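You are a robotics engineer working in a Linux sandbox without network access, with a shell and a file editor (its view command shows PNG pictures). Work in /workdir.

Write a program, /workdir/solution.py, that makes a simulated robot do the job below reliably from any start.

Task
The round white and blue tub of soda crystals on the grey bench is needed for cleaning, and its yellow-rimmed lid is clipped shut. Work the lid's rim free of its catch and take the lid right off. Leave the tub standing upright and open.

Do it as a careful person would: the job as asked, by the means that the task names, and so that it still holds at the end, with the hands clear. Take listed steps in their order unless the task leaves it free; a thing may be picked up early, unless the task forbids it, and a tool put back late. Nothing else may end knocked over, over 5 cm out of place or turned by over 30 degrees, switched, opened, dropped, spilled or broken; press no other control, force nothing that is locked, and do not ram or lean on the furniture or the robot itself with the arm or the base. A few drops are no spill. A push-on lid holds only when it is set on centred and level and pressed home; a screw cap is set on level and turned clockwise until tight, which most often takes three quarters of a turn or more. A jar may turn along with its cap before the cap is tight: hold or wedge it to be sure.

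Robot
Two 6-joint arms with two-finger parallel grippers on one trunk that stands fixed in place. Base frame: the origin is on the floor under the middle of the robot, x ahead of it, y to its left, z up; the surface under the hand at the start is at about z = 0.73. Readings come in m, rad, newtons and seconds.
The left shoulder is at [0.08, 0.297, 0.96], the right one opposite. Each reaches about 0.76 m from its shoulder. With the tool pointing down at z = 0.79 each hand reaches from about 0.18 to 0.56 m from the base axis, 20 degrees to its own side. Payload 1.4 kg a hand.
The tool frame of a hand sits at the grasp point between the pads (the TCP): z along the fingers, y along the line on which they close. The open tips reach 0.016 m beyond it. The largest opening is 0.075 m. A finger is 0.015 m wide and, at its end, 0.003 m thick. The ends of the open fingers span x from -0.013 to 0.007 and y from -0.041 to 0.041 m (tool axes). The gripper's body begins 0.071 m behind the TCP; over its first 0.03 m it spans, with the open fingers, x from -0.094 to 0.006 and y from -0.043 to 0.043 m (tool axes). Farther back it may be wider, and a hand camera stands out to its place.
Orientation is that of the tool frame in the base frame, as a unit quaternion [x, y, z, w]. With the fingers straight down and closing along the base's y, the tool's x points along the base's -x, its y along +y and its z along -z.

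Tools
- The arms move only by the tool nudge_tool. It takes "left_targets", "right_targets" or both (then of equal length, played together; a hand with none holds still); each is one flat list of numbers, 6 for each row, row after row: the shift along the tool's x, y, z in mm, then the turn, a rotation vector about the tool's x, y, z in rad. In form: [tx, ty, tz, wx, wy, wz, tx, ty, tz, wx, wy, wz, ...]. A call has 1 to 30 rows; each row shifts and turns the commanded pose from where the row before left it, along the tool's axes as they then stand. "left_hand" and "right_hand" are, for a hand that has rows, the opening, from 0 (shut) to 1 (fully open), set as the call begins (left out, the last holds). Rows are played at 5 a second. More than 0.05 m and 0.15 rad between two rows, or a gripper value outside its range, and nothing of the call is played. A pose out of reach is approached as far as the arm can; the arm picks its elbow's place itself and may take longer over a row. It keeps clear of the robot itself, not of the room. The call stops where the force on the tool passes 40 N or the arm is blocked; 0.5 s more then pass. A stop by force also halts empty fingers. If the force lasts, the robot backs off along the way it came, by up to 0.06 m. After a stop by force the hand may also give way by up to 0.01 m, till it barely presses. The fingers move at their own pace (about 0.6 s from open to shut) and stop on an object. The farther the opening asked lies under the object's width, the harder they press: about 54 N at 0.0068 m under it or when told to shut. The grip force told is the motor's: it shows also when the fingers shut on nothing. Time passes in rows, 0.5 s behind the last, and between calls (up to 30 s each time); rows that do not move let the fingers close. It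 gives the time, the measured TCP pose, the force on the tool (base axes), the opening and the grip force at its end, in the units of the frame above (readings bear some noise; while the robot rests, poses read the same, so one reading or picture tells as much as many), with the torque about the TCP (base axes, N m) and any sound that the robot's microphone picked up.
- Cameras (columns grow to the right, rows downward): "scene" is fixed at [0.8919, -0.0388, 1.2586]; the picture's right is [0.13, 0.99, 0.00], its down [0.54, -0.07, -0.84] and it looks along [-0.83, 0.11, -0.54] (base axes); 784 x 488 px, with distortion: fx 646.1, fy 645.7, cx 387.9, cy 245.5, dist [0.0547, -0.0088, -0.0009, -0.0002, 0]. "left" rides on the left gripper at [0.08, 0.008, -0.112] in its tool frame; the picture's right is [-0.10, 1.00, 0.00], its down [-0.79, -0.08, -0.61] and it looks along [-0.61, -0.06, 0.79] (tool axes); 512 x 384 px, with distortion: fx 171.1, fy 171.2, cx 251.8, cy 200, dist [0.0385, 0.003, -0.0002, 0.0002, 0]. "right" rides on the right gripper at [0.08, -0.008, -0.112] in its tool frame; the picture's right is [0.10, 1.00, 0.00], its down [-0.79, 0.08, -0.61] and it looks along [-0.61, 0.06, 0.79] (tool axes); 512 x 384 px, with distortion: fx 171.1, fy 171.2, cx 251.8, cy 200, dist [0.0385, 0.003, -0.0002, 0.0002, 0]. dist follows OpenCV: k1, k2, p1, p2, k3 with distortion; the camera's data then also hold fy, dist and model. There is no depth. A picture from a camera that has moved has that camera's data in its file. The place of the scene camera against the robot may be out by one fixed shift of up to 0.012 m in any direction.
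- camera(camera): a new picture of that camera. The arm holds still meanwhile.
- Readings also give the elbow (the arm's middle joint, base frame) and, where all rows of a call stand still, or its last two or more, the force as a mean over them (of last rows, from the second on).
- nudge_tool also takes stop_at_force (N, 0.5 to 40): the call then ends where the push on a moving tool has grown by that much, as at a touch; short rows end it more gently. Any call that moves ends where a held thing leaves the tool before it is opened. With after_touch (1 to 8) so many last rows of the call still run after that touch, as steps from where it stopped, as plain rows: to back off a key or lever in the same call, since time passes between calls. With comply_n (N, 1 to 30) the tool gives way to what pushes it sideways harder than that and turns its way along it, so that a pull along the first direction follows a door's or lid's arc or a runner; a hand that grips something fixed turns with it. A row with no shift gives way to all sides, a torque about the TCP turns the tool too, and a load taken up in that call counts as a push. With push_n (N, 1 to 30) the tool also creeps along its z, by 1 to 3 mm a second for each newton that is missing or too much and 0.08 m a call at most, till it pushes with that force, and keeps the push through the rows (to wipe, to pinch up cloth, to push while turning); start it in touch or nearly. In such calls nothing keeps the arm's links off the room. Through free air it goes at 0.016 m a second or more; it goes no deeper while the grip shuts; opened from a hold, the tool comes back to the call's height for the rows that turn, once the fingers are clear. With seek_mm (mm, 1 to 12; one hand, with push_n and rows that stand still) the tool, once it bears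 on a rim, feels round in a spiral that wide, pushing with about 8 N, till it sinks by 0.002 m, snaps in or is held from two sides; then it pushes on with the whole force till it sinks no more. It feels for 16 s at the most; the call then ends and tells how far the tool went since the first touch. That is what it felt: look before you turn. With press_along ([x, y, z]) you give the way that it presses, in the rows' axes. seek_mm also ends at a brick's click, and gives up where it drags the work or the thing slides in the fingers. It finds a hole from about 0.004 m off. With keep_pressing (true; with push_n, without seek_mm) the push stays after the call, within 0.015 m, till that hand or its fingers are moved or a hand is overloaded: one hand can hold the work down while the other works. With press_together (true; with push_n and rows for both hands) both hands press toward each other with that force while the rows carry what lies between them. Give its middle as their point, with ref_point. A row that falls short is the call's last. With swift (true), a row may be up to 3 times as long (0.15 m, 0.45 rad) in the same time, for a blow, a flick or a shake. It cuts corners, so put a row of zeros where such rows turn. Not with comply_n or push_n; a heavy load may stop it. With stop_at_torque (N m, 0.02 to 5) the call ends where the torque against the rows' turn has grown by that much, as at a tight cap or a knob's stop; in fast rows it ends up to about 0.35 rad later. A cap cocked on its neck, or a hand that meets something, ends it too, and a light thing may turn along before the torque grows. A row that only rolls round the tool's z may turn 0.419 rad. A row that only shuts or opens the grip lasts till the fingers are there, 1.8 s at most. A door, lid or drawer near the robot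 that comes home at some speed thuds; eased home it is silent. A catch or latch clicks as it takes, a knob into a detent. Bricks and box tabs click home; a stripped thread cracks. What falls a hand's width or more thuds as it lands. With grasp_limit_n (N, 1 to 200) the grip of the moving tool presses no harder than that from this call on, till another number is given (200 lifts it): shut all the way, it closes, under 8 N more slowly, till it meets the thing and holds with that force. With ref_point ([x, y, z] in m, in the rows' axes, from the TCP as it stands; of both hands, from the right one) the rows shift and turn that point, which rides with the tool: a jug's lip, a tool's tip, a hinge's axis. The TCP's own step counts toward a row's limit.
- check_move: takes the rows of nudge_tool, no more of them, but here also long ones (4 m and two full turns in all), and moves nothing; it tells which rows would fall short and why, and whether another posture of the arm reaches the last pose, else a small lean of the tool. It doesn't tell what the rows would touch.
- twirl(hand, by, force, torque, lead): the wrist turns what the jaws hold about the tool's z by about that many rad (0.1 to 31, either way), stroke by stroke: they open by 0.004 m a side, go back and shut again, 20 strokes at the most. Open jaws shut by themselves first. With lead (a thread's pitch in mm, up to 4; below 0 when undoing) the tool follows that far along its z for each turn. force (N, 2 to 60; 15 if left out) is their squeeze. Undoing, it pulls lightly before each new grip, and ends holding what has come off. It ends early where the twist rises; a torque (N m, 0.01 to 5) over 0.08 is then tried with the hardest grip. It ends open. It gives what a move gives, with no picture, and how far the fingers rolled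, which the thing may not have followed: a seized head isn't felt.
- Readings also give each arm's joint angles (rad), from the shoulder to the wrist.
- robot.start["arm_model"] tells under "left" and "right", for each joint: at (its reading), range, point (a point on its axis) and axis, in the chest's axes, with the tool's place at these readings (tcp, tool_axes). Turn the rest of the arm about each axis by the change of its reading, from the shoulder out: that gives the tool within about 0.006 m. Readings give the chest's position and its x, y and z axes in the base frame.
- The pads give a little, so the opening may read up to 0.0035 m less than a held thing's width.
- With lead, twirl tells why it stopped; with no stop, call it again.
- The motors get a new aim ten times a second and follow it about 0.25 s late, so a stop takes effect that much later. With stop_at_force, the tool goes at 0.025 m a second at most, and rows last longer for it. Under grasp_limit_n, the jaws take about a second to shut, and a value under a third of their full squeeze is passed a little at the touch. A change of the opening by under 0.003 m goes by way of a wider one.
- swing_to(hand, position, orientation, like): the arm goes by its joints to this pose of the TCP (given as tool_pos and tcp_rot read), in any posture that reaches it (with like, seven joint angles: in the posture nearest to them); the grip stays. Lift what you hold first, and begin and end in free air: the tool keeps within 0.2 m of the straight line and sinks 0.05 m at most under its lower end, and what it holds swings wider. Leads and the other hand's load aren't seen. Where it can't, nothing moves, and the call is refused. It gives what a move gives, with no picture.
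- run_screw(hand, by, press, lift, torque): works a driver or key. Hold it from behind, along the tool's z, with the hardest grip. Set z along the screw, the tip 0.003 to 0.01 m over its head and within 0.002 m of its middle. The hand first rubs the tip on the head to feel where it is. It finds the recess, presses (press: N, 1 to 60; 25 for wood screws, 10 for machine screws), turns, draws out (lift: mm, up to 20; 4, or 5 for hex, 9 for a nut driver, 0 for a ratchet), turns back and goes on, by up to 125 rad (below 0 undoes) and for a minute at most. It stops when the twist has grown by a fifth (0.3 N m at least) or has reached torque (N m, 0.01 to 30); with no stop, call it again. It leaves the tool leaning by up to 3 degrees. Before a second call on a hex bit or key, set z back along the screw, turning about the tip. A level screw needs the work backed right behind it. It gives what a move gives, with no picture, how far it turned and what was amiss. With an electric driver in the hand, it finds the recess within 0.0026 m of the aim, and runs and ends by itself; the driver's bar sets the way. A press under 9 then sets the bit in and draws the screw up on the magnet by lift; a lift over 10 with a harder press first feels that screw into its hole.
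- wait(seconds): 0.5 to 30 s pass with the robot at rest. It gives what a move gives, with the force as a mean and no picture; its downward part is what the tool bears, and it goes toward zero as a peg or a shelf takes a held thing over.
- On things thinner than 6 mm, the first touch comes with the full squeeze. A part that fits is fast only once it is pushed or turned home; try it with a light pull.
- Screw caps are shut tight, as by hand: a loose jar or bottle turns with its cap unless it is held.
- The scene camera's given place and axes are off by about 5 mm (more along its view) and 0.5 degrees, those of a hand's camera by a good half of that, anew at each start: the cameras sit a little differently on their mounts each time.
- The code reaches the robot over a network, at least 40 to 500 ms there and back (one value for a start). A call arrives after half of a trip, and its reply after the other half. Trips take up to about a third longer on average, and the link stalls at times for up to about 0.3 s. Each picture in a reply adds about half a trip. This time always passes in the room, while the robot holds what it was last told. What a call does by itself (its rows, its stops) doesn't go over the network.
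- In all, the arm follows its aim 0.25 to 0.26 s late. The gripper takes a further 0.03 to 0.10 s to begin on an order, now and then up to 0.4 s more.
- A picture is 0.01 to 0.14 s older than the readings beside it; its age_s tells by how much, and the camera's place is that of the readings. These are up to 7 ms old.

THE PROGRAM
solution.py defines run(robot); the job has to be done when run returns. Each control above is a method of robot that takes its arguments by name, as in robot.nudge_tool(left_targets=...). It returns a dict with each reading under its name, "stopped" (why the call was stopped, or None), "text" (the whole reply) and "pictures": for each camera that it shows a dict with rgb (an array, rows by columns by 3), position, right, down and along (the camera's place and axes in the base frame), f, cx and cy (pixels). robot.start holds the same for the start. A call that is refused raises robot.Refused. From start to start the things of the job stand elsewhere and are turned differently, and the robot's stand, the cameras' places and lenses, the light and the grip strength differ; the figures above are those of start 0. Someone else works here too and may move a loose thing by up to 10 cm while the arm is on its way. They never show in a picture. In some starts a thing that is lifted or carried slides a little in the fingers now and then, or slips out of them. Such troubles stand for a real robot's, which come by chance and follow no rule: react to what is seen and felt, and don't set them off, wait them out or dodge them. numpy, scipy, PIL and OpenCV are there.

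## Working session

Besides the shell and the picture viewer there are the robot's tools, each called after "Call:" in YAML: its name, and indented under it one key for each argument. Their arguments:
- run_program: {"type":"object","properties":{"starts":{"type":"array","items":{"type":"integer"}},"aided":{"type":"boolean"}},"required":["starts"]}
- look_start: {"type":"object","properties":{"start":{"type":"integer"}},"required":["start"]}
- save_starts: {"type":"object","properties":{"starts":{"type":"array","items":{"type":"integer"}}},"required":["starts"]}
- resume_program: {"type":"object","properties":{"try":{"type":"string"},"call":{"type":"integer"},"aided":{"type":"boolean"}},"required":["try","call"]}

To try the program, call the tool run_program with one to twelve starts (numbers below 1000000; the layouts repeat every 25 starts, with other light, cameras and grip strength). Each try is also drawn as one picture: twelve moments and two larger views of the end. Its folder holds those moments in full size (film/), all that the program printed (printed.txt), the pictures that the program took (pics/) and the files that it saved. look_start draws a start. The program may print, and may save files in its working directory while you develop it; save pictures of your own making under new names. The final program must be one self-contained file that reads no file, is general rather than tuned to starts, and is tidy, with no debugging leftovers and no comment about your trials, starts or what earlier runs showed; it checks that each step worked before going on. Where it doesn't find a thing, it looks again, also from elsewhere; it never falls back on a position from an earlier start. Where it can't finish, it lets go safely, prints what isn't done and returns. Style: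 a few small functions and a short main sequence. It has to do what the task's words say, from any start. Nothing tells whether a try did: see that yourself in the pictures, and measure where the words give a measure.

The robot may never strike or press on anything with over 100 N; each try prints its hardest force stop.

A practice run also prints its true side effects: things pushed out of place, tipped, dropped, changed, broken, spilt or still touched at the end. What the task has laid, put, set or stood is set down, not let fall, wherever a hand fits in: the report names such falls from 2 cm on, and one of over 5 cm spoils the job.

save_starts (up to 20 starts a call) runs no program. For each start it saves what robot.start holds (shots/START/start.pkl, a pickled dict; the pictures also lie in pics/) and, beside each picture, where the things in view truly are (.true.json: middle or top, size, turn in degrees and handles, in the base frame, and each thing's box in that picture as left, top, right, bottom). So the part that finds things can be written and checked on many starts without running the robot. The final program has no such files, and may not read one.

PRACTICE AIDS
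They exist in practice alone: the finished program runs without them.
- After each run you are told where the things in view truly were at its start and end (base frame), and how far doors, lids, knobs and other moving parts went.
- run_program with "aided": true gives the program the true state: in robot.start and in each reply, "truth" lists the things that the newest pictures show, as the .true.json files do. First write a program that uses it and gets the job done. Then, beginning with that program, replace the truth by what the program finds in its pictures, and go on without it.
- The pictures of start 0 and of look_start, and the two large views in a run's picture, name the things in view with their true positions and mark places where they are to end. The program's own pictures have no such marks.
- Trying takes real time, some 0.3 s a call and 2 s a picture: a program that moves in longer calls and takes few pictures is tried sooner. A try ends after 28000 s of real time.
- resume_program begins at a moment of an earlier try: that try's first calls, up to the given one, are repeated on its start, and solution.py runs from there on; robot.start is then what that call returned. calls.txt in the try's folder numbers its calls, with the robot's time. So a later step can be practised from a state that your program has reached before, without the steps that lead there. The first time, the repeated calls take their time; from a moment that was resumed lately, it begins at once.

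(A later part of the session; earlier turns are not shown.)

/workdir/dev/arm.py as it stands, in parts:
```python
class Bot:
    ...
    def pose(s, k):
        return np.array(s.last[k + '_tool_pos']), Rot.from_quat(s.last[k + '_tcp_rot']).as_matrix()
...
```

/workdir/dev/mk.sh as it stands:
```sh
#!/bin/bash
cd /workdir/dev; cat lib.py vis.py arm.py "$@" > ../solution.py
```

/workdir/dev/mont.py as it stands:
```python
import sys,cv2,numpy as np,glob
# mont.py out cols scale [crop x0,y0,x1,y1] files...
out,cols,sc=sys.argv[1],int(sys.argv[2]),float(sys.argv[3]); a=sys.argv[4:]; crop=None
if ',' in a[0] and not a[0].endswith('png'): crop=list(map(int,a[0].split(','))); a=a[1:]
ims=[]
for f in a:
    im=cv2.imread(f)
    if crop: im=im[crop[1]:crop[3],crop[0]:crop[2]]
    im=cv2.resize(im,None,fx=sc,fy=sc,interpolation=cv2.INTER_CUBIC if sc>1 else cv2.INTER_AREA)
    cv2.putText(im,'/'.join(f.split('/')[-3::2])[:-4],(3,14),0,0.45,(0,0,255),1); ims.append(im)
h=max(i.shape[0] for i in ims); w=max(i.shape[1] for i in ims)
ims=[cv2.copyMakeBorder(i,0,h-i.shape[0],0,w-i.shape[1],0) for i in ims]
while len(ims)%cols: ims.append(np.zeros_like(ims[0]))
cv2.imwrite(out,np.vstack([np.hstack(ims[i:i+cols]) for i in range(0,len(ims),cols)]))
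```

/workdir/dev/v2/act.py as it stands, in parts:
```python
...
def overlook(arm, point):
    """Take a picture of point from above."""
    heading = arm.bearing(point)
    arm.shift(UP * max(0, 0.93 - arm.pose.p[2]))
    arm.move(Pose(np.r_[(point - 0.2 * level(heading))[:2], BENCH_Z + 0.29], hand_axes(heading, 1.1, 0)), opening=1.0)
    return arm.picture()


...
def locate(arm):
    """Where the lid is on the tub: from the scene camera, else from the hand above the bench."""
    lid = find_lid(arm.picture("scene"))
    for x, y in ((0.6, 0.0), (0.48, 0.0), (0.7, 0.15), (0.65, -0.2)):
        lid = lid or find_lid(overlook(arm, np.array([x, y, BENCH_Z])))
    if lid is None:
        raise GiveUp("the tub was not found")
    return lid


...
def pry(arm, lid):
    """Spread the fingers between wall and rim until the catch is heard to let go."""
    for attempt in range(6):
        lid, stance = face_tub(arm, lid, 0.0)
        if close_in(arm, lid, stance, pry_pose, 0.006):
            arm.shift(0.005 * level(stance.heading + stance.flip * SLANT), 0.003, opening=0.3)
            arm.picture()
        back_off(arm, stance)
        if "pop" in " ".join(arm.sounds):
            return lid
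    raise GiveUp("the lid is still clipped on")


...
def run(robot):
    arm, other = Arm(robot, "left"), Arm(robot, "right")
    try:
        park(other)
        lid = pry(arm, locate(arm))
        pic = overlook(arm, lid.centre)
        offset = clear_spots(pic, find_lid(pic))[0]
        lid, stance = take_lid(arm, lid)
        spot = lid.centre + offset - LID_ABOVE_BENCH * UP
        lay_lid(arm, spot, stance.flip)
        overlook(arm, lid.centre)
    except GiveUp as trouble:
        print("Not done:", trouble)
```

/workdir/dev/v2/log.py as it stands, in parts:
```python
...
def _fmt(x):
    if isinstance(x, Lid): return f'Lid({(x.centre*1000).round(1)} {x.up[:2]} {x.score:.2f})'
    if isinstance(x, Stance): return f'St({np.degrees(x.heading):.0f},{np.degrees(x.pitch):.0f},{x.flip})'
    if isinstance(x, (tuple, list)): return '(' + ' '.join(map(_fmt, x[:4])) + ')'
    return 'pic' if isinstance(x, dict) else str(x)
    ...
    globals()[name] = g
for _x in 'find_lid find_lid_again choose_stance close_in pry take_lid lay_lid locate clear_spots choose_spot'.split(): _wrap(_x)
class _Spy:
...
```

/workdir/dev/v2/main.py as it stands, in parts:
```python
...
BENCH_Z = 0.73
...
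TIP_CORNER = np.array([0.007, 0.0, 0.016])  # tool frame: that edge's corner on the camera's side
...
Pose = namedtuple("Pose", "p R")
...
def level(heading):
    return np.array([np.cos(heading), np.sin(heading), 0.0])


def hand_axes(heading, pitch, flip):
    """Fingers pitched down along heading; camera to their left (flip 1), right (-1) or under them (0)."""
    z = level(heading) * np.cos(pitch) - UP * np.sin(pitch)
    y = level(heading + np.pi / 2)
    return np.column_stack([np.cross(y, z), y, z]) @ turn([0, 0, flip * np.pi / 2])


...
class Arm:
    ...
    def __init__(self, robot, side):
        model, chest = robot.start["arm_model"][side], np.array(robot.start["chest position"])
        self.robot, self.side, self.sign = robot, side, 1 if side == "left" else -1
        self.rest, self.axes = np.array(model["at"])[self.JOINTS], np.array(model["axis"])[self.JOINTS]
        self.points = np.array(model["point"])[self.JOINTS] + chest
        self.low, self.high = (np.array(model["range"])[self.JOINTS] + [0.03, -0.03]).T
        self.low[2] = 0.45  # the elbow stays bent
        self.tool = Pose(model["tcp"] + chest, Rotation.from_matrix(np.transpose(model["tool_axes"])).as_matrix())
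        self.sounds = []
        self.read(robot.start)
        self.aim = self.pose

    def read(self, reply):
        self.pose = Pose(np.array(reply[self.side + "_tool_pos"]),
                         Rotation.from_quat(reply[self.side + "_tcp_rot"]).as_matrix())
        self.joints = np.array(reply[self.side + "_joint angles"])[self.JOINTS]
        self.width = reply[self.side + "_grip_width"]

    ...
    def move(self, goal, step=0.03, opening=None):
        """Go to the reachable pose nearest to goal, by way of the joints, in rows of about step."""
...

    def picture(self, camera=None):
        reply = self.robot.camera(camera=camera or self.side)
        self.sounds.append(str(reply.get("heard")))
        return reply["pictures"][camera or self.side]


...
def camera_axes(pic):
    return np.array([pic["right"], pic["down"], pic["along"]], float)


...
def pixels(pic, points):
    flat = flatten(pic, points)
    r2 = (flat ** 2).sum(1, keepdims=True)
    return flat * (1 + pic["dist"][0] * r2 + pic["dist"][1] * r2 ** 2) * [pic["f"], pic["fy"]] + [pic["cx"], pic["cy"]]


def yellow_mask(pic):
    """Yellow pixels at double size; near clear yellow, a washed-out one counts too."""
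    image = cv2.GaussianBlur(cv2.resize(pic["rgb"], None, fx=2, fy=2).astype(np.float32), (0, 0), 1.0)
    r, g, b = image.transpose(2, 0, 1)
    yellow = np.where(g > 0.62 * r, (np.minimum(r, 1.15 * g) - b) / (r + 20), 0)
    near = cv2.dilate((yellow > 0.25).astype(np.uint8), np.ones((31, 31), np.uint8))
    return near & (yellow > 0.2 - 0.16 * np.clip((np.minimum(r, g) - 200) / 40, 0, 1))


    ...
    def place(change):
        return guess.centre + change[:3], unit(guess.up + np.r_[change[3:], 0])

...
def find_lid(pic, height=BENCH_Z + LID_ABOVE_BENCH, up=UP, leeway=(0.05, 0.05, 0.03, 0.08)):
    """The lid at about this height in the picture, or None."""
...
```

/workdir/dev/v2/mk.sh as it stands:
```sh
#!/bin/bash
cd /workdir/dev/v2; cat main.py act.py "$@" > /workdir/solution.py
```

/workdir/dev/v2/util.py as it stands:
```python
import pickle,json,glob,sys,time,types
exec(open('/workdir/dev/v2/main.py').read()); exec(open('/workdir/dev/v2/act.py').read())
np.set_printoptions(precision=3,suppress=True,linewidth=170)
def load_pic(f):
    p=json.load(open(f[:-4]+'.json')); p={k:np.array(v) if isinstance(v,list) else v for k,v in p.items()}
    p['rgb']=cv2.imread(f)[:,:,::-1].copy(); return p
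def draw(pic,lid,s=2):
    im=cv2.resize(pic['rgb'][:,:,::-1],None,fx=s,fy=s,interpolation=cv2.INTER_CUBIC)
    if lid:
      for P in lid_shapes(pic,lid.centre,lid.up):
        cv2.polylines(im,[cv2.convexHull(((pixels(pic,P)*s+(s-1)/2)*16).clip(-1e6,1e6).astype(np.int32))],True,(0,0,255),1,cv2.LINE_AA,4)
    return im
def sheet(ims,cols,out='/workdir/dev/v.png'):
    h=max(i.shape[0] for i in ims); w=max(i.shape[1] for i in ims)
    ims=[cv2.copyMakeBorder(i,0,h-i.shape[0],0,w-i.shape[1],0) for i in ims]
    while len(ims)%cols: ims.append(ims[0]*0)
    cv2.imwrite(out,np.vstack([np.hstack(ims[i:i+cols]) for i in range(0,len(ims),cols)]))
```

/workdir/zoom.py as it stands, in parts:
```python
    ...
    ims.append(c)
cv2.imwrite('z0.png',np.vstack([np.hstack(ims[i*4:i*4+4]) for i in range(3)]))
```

```bash
cd /workdir; cut -c1-230 runs/020_start0/log.txt; ls runs/020_start0
```

```text
1 t=2.8 r 11 rows [ 322.4 -364.2 1019.9] F [3.5, -0.5, 2.4] w 0.075 q [-0.24  0.02  1.63  1.33  1.58  0.01]
2 camera scene tub [0.454, 0.066, 0.784] y-94 t0 lid [0.454, 0.066, 0.836] y-94 t0
  find_lid -> Lid([466.7  57.3 837.6] [-0.001 -0.004] 0.68)
  locate -> Lid([466.7  57.3 837.6] [-0.001 -0.004] 0.68)
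  choose_stance -> St(-81,0,-1)
3 t=7.3 l 16 rows [470.5 172.  902.2] F [0.8, -0.1, 1.7] w 0.0 q [-0.1   0.89  1.96 -1.2   0.08  1.48]
4 camera left tub [0.454, 0.066, 0.784] y-94 t0 lid [0.454, 0.066, 0.836] y-94 t0
  find_lid -> Lid([445.2  63.1 841.4] [-0.001  0.008] 0.51)
  choose_stance -> St(-72,4,-1)
5 t=8.8 l 2 rows [426.6 175.8 898.6] F [3.2, 0.7, -4.5] w 0.0 q [-0.13  0.7   2.27 -1.07  0.18  1.26]
6 camera left tub [0.454, 0.066, 0.784] y-94 t0 lid [0.454, 0.066, 0.836] y-94 t0
  find_lid -> Lid([449.1  60.3 843. ] [-0.006  0.004] 0.45)
7 t=10.6 l 4 rows [466.  164.9 833.1] F [-3.6, -0.7, 1.4] w 0.0 q [-0.09  1.06  2.03 -1.27  0.24  1.69]
8 t=11.7 l 2 rows [464.6 151.1 828.2] F [-2.5, 0.3, 3.2] w 0.0 q [-0.06  1.09  2.03 -1.31  0.27  1.72]
9 camera left tub [0.454, 0.066, 0.784] y-94 t0 lid [0.454, 0.066, 0.836] y-94 t0
  find_lid_again -> Lid([448.5  60.  842.4] [-0.009  0.005] 0.61)
10 t=13.2 l 3 rows [465.3 139.8 829.8] F [0.7, 1.5, 0.1] w 0.0 q [-0.03  1.09  2.03 -1.34  0.3   1.74]
11 t=14.7 l 4 rows [465.5 130.1 830.7] F [2.4, 2.6, 1.0] w 0.0 q [-0.    1.09  2.04 -1.38  0.34  1.76]
  close_in -> Lid([448.5  60.  842.4] [-0.009  0.005] 0.61)
12 t=15.8 l 2 rows [462.9 123.5 829.3] F [-0.9, 2.4, 3.2] w 0.0221 q [ 0.01  1.09  2.06 -1.41  0.36  1.79] heard: pop
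13 camera left tub [0.45, 0.055, 0.784] y-96 t0 lid [0.45, 0.055, 0.838] y-98 t1
14 t=17.5 l 4 rows [447.8 151.4 823.3] F [2.1, -1.0, -1.5] w 0.0221 q [-0.06  1.09  2.1  -1.4   0.27  1.74]
  pry -> Lid([449.1  60.3 843. ] [-0.006  0.004] 0.45)
15 t=18.9 l 4 rows [446.4 150.5 929.6] F [3.1, -1.1, -3.2] w 0.0221 q [-0.06  0.68  2.23 -1.12  0.27  1.74]
16 t=23.0 l 17 rows [ 280.   166.7 1015.4] F [2.2, -0.9, -1.3] w 0.075 q [ 0.54 -0.31  1.97  1.02  1.56 -0.  ]
17 camera left tub [0.45, 0.055, 0.784] y-96 t0 lid [0.45, 0.055, 0.837] y-93 t0
  find_lid -> Lid([447.1  51.2 856.6] [-0.005  0.014] 0.50)
  clear_spots -> ([-0.11 -0.11  0.  ])
  choose_stance -> St(-72,4,-1)
18 t=27.3 l 15 rows [434.9 175.5 905.9] F [1.1, 0.9, 1.6] w 0.0334 q [-0.13  0.67  2.25 -1.02  0.21  1.24]
19 camera left tub [0.45, 0.055, 0.784] y-96 t0 lid [0.45, 0.055, 0.837] y-93 t0
  find_lid -> Lid([443.5  50.2 844.2] [0.001 0.003] 0.49)
20 t=28.9 l 3 rows [409.8 152.2 848.8] F [1.3, 1.6, 2.6] w 0.0334 q [-0.07  0.89  2.32 -1.4   0.26  1.32]
21 t=29.9 l 2 rows [408.8 133.9 843.8] F [-2.1, 0.1, -0.4] w 0.0334 q [-0.02  0.92  2.32 -1.45  0.31  1.36]
22 camera left tub [0.45, 0.055, 0.784] y-96 t0 lid [0.45, 0.055, 0.837] y-93 t0
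  find_lid_again -> Lid([443.2  49.8 846.1] [-0.006  0.002] 0.44)
23 t=31.5 l 3 rows [414.4 124.2 845.8] F [-2.4, 1.5, 3.4] w 0.0334 q [ 0.01  0.92  2.3  -1.44  0.34  1.37]
24 t=32.8 l 3 rows [419.1 114.7 847.1] F [-2.8, 2.2, 1.6] w 0.0334 q [ 0.04  0.92  2.28 -1.44  0.36  1.39]
  close_in -> Lid([443.2  49.8 846.1] [-0.006  0.002] 0.44)
25 t=34.3 l 3 rows [419.5 114.8 846.5] F [-2.9, 2.2, 3.4] w 0.0085 q [ 0.04  0.92  2.28 -1.43  0.37  1.39]
26 camera left tub [0.454, 0.047, 0.784] y-97 t0 lid [0.454, 0.047, 0.837] y-94 t0
27 t=36.5 l 7 rows [421.7 111.6 896.7] F [1.5, -1.6, -5.5] w 0.0083 q [ 0.05  0.72  2.32 -1.28  0.37  1.39]
28 camera left tub [0.454, 0.047, 0.784] y-97 t0 lid [0.455, 0.044, 0.875] y-95 t13
  take_lid -> (Lid([443.5  50.2 844.2] [0.001 0.003] 0.49) St(-72,4,-1))
29 t=39.6 l 11 rows [293.1  -9.1 937. ] F [3.2, -1.8, -2.9] w 0.0083 q [ 0.75 -0.12  2.55 -0.24  1.43  1.47]
30 camera left tub [0.454, 0.047, 0.784] y-97 t0 lid [0.331, -0.045, 0.874] y-84 t45
31 t=41.9 l 7 rows [289.4  -9.2 837.9] F [0.6, -0.1, 2.2] w 0.0083 q [ 0.76  0.31  2.7  -0.83  1.44  1.48]
32 camera left tub [0.454, 0.047, 0.784] y-97 t0 lid [0.329, -0.045, 0.776] y-84 t45
33 t=43.8 l 6 rows [294.7 -13.7 830.9] F [-0.8, 1.0, 4.6] w 0.0083 q [ 0.76  0.41  2.71 -0.99  1.43  1.48] left hand out of reach, approached as far as the arm can: row 5 (row 5: the arm would meet the robot's body; short by 0.005
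34 camera left tub [0.454, 0.047, 0.784] y-97 t0 lid [0.336, -0.053, 0.773] y-82 t41
35 t=45.5 l 3 rows [294.8 -13.8 831.4] F [-0.4, 0.6, 0.0] w 0.0182 q [ 0.76  0.41  2.71 -0.99  1.43  1.48] left hand out of reach, approached as far as the arm can: row 1 (row 1: the arm can't take that pose from this posture; sho
36 camera left tub [0.454, 0.047, 0.784] y-97 t0 lid [0.336, -0.053, 0.77] y-81 t38
37 t=46.6 l 9 rows [293.5 -12.5 825.4] F [1.5, -1.4, 1.5] w 0.0182 q [ 0.75  0.46  2.72 -1.05  1.43  1.48] left hand out of reach, approached as far as the arm can: row 1 (row 1: the arm would meet the robot's body; short by 0.012
38 camera left tub [0.454, 0.047, 0.784] y-97 t0 lid [0.334, -0.052, 0.768] y-80 t35
39 t=47.7 l 12 rows [293.3 -12.6 825.3] F [0.7, -1.2, 2.6] w 0.0182 q [ 0.76  0.46  2.72 -1.05  1.43  1.48] left hand out of reach, approached as far as the arm can: row 1 (row 1: the arm would meet the robot's body; short by 0.00
40 camera left tub [0.454, 0.047, 0.784] y-97 t0 lid [0.334, -0.052, 0.768] y-80 t35
41 t=49.6 l 5 rows [282.1   7.1 825.7] F [1.6, -3.1, -2.3] w 0.0182 q [ 0.73  0.39  2.79 -1.02  1.42  1.48]
42 camera left tub [0.454, 0.047, 0.784] y-97 t0 lid [0.332, -0.047, 0.735] y-77 t0
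  lay_lid -> None
43 t=51.3 l 4 rows [266.3  22.3 916.5] F [1.0, -1.8, -2.5] w 0.0182 q [ 0.72 -0.22  2.72 -0.29  1.4   1.45]
44 t=54.6 l 13 rows [ 270.2  165.1 1146.4] F [-1.1, 2.1, -6.8] w 0.0746 q [ 0.55 -0.21  1.35  1.46  1.53 -0.01]
45 camera left tub [0.454, 0.047, 0.784] y-97 t0 lid [0.332, -0.047, 0.735] y-77 t0
c002.jpg
c004.jpg
c006.jpg
c009.jpg
c013.jpg
c017.jpg
c019.jpg
c022.jpg
c026.jpg
c028.jpg
c030.jpg
c032.jpg
c034.jpg
c036.jpg
c038.jpg
c040.jpg
c042.jpg
c045.jpg
calls.txt
film
film.png
log.txt
pics
printed.txt
solution.py
```

```bash
cd /workdir; python3 dev/mont.py dev/v.png 4 2.2 170,90,350,260 runs/020_start1/c012.jpg runs/020_start1/c016.jpg runs/020_start1/c022.jpg runs/020_start1/c026.jpg runs/020_start0/c009.jpg runs/020_start0/c013.jpg runs/020_start0/c022.jpg runs/020_start0/c026.jpg
```

```text
(no output)
```

View /workdir/dev/v.png

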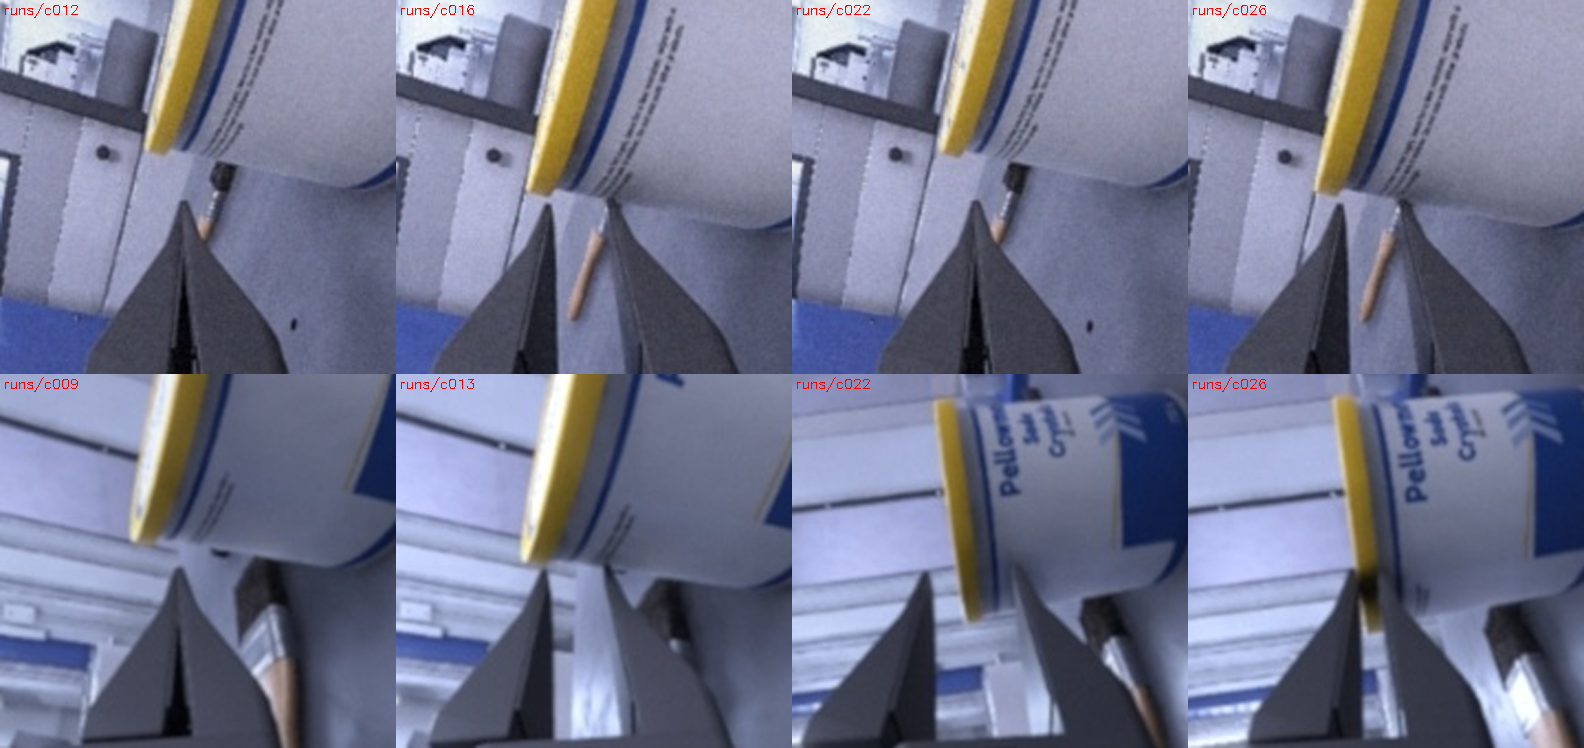

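```bash
cd /workdir; ls runs/020_start1/pics | head -8; ls runs/019_start14/pics runs/018_start2/pics| head -30; cat runs/020_start1/pics/$(ls runs/020_start1/pics | grep json | sed -n 3p); grep -n "check_move" -r dev/*.py | head -5
cat > dev/v2/t2.py <<'E'
exec(open('util.py').read())
ims=[]
for run,s in (('020_start0',0),('020_start1',1)):
    S=pickle.load(open(f'../../shots/{s}/start.pkl','rb')); p=S['pictures']['left']
    P=np.array(S['left_tool_pos']); R=Rotation.from_quat(S['left_tcp_rot']).as_matrix()
    p['rgb']=cv2.imread(f'../../runs/{run}/'+('c006.jpg' if s==0 else 'c009.jpg'))[:,:,::-1]
    zs,ys=np.mgrid[0.03:-0.08:-0.0002,-0.05:0.05:0.0002]
    pts=np.stack([ys*0+0.007,ys,zs],-1).reshape(-1,3)
    px=pixels(p,P+pts@R.T).astype(np.float32).reshape(*ys.shape,2)
    im=cv2.remap(np.ascontiguousarray(p['rgb'][:,:,::-1]),px,None,cv2.INTER_CUBIC)
    for k in range(0,550,50): im[k,::4]=(0,0,255); 
    for k in range(0,500,50): im[::4,k]=(0,0,255)
    ims.append(im)
sheet(ims,2)
E
cd dev/v2; python3 t2.py
```

```text
000_left.json
000_left.png
000_right.json
000_right.png
000_scene.json
000_scene.png
002_scene.json
002_scene.png
runs/018_start2/pics:
000_left.json
000_left.png
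000_right.json
000_right.png
000_scene.json
000_scene.png
003_left.json
003_left.png
007_left.json
007_left.png
010_left.json
010_left.png
013_left.json
013_left.png
015_left.json
015_left.png
018_left.json
018_left.png
022_left.json
022_left.png
024_left.json
024_left.png
026_left.json
026_left.png
030_right.json
030_right.png
033_right.json
033_right.png
037_right.json
{"position": [0.1939, -0.4476, 1.3407], "right": [0.8734, -0.4869, 0.0], "down": [-0.2814, -0.5048, -0.8161], "along": [0.3974, 0.7128, -0.5779], "f": 646.1, "cx": 387.9, "cy": 245.5, "fy": 645.7, "dist": [0.0547, -0.0088, -0.0009, -0.0002, 0], "model": "radial", "age_s": 0.072}
```

View /workdir/dev/v.png

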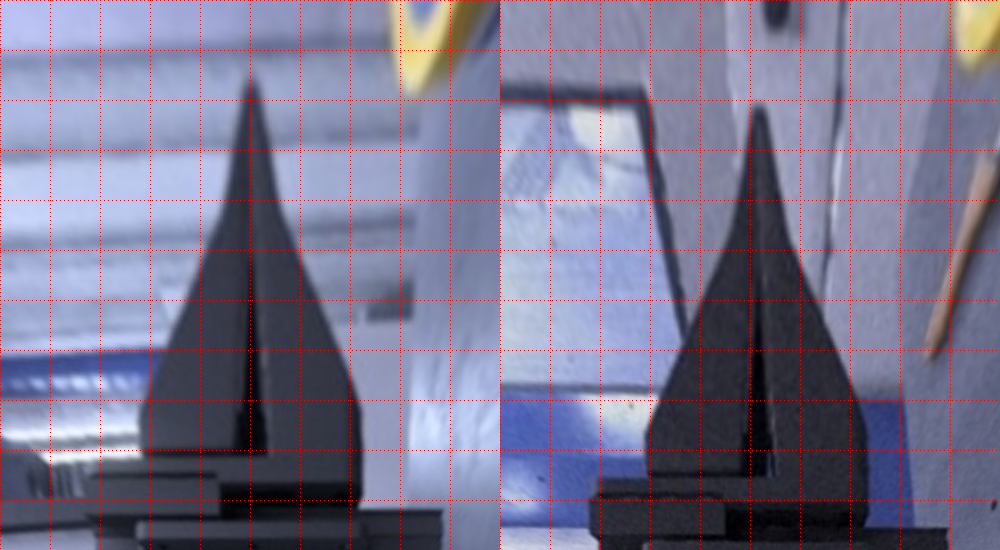

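```bash
cd /workdir/dev/v2; cat > t3.py <<'E'
exec(open('util.py').read())
def finger_outline(grow):
    z = np.r_[np.linspace(-0.046, 0.014, 40), np.full(4, 0.0155 + 2*grow)]
    half = np.interp(z, [-0.05, -0.012, 0.0, 0.014, 0.0141], [0.0215, 0.006, 0.0037, 0.0015, -grow]) + grow
    half[-4:] = 0.0004
    return np.column_stack([np.full(2 * len(z), 0.007), np.r_[half, -half], np.r_[z, z]])
def camera_error(pic, tool):
    grey = np.log(cv2.GaussianBlur(pic["rgb"].mean(2).astype(np.float32), (0, 0), 0.7) + 10)
    steps = np.stack(np.mgrid[-25:26, -25:26], -1).reshape(-1, 2) * 0.0003
    errors = steps @ camera_axes(pic)[:2]
    def shade(grow):
        points = (tool.p + finger_outline(grow) @ tool.R.T) - errors[:, None]
        where = pixels(pic, points.reshape(-1, 3)).astype(np.float32).reshape(len(errors), -1, 2)
        return cv2.remap(grey, where, None, cv2.INTER_LINEAR)
    contrast = np.sqrt(np.abs(shade(0.0007) - shade(-0.0007))).mean(1)
    i=contrast.argmax()
    return tool.R.T @ errors[i], contrast[i], np.median(contrast)
for run,s,fs in (('020_start0',0,'c004 c006 c009'),('020_start1',1,'c007 c009 c012 c019 c022 c029 c032 c039 c042')):
    S=pickle.load(open(f'../../shots/{s}/start.pkl','rb')); p=S['pictures']['left']
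    T=Pose(np.array(S['left_tool_pos']),Rotation.from_quat(S['left_tcp_rot']).as_matrix())
    for f in fs.split():
        p['rgb']=cv2.imread(f'../../runs/{run}/{f}.jpg')[:,:,::-1]; t=time.time()
        e,c,m=camera_error(p,T); print(run,f,e*1000,round(c,2),round(m,2),round(time.time()-t,3))
for run,s in (('019_start14',14),('018_start2',2),('013_start9',9),('012_start12',12),('011_start10',10),('007_start6',6)):
    S=pickle.load(open(f'../../shots/{s}/start.pkl','rb')); p=S['pictures']['left']
    T=Pose(np.array(S['left_tool_pos']),Rotation.from_quat(S['left_tcp_rot']).as_matrix())
    for f in sorted(glob.glob(f'../../runs/{run}/pics/*left.png'))[1:7]:
        p['rgb']=cv2.imread(f)[:,:,::-1]
        e,c,m=camera_error(p,T); print(run,f[-12:],e*1000,round(c,2),round(m,2))
E
python3 t3.py
```

```text
020_start0 c004 [ 0.501 -0.252  0.368] 0.68 0.21 0.054
020_start0 c006 [ 0.501 -0.252  0.368] 0.66 0.22 0.043
020_start0 c009 [ 0.265 -0.275  0.184] 0.59 0.22 0.042
020_start1 c007 [ 2.534 -1.563  1.836] 0.73 0.23 0.042
020_start1 c009 [ 2.534 -1.563  1.836] 0.74 0.24 0.041
020_start1 c012 [ 2.298 -1.586  1.653] 0.6 0.21 0.039
020_start1 c019 [ 2.534 -1.563  1.836] 0.73 0.24 0.038
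020_start1 c022 [ 2.298 -1.586  1.653] 0.61 0.21 0.04
020_start1 c029 [ 2.534 -1.563  1.836] 0.74 0.25 0.04
020_start1 c032 [ 2.298 -1.586  1.653] 0.6 0.21 0.04
020_start1 c039 [ 2.534 -1.563  1.836] 0.74 0.25 0.043
020_start1 c042 [ 2.298 -1.586  1.653] 0.62 0.21 0.04
019_start14 004_left.png [ 2.241 -0.987  1.654] 0.66 0.22
019_start14 007_left.png [ 2.241 -0.987  1.654] 0.67 0.24
019_start14 012_left.png [ 2.005 -1.01   1.47 ] 0.67 0.27
019_start14 015_left.png [-3.339 -7.258 -3.128] 0.42 0.26
018_start2 003_left.png [-0.207 -0.321 -0.184] 0.55 0.22
018_start2 007_left.png [-0.207 -0.321 -0.184] 0.58 0.26
018_start2 010_left.png [-0.444 -0.344 -0.367] 0.54 0.27
018_start2 013_left.png [0.222 7.556 0.735] 0.47 0.27
018_start2 015_left.png [-0.207 -0.321 -0.184] 0.6 0.24
018_start2 018_left.png [-0.207 -0.321 -0.184] 0.58 0.24
013_start9 004_left.png [5.672 2.951 4.596] 0.47 0.35
013_start9 008_left.png [5.522 2.033 4.412] 0.5 0.37
013_start9 011_left.png [1.649 7.691 1.839] 0.51 0.29
013_start9 022_left.png [1.649 7.691 1.839] 0.52 0.26
011_start10 004_left.png [ 6.458 -5.097  4.588] 0.2 0.14
011_start10 009_left.png [1.276 6.454 1.471] 0.2 0.15
011_start10 011_left.png [0.387 3.353 0.552] 0.2 0.16
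011_start10 014_left.png [0.414 0.643 0.367] 0.5 0.24
011_start10 016_left.png [0.414 0.643 0.367] 0.49 0.24
011_start10 018_left.png [0.443 0.345 0.367] 0.51 0.26
007_start6 009_left.png [ 0.46  -4.778 -0.004] 0.53 0.25
007_start6 023_left.png [ 1.256 -5.606  0.545] 0.53 0.25
007_start6 025_left.png [ 0.46  -4.778 -0.004] 0.54 0.25
007_start6 028_left.png [ 0.46  -4.778 -0.004] 0.54 0.24
```

```bash
cd /workdir; python3 dev/mont.py dev/v.png 3 1.0 runs/020_start0/c017.jpg runs/020_start1/c005.jpg runs/020_start0/c030.jpg runs/020_start0/c032.jpg runs/020_start0/c042.jpg runs/020_start0/c006.jpg
```

```text
(no output)
```

View /workdir/dev/v.png

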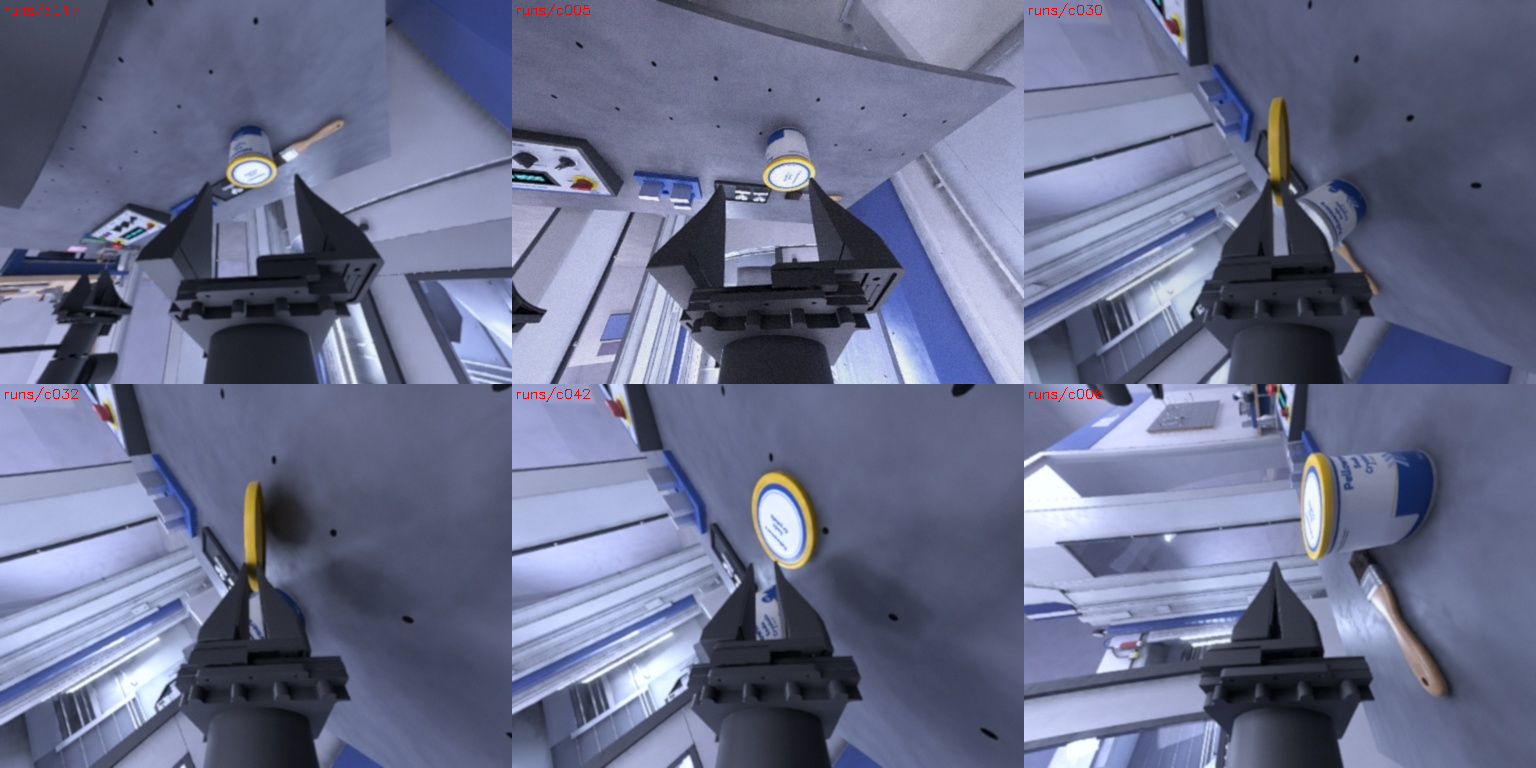

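```bash
cd /workdir/dev/v2; python3 - <<'E'
m=open('main.py').read()
m=m.replace('''        self.sounds = []
''','''        self.sounds, self.camera_error = [], None
''')
m=m.replace('''    def picture(self, camera=None):
        reply = self.robot.camera(camera=camera or self.side)
        self.sounds.append(str(reply.get("heard")))
        return reply["pictures"][camera or self.side]
''','''    def picture(self):
        """A picture from the hand; the first that shows the fingers shut corrects the camera's place."""
        pic = dict(self.robot.camera(camera=self.side)["pictures"][self.side])
        if self.camera_error is None and self.width < 0.001:
            self.camera_error = camera_error(pic, self.pose)
        if self.camera_error is not None:
            pic["position"] = pic["position"] + self.pose.R @ self.camera_error
        return pic
''')
m=m.replace('''def yellow_mask(pic):''','''def finger_outline(grow):
    """Points along the outline of the shut fingers (tool frame), grown outward by grow."""
    z = np.linspace(-0.046, 0.014, 40)
    y = np.interp(z, [-0.05, -0.012, 0.0, 0.014], [0.0215, 0.006, 0.0037, 0.0015]) + grow
    y, z = np.r_[y, -y, np.zeros(8)], np.r_[z, z, np.full(8, 0.0155 + 2 * grow)]
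    return np.column_stack([np.full(len(z), TIP_CORNER[0]), y, z])


def camera_error(pic, tool):
    """The shift of the hand's camera (tool axes) that puts the shut fingers where it shows them."""
    grey = np.log(cv2.GaussianBlur(pic["rgb"].mean(2).astype(np.float32), (0, 0), 0.7) + 10)
    shifts = np.mgrid[-27:28, -27:28].reshape(2, -1).T * 0.0003 @ camera_axes(pic)[:2]

    def shade(grow):
        points = tool.p + finger_outline(grow) @ tool.R.T - shifts[:, None]
        where = pixels(pic, points.reshape(-1, 3)).astype(np.float32).reshape(len(shifts), -1, 2)
        return cv2.remap(grey, where, None, cv2.INTER_LINEAR)

    return tool.R.T @ shifts[np.sqrt(np.abs(shade(0.0007) - shade(-0.0007))).mean(1).argmax()]


def yellow_mask(pic):''')
open('main.py','w').write(m)
a=open('act.py').read()
a=a.replace('''    arm.move(Pose(np.r_[(point - 0.2 * level(heading))[:2], BENCH_Z + 0.29], hand_axes(heading, 1.1, 0)), opening=1.0)''','''    arm.move(Pose(np.r_[(point - 0.14 * level(heading))[:2], BENCH_Z + 0.27], hand_axes(heading, 1.35, 0)), opening=0.0)''')
a=a.replace('''arm.picture("scene")''','''arm.robot.camera(camera="scene")["pictures"]["scene"]''')
a=a.replace('''pry_pose, 0.006):
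''','''pry_pose, 0.006):
            arm.picture()
''')
a=a.replace("range(6)","range(3)")
a=a.replace('''        offset = clear_spots''','''        find_lid(pic); return
        offset = clear_spots''')
open('act.py','w').write(a)
l=open('log.py').read()
l=l.replace("'find_lid find_lid_again","'camera_error find_lid find_lid_again").replace("    if isinstance(x, Stance)","    if isinstance(x, np.ndarray): return str((x*1000).round(1))\n    if isinstance(x, Stance)")
open('log.py','w').write(l)
E
./mk.sh log.py; python3 -c "import ast;ast.parse(open('/workdir/solution.py').read())"
```

```text
(no output)
```

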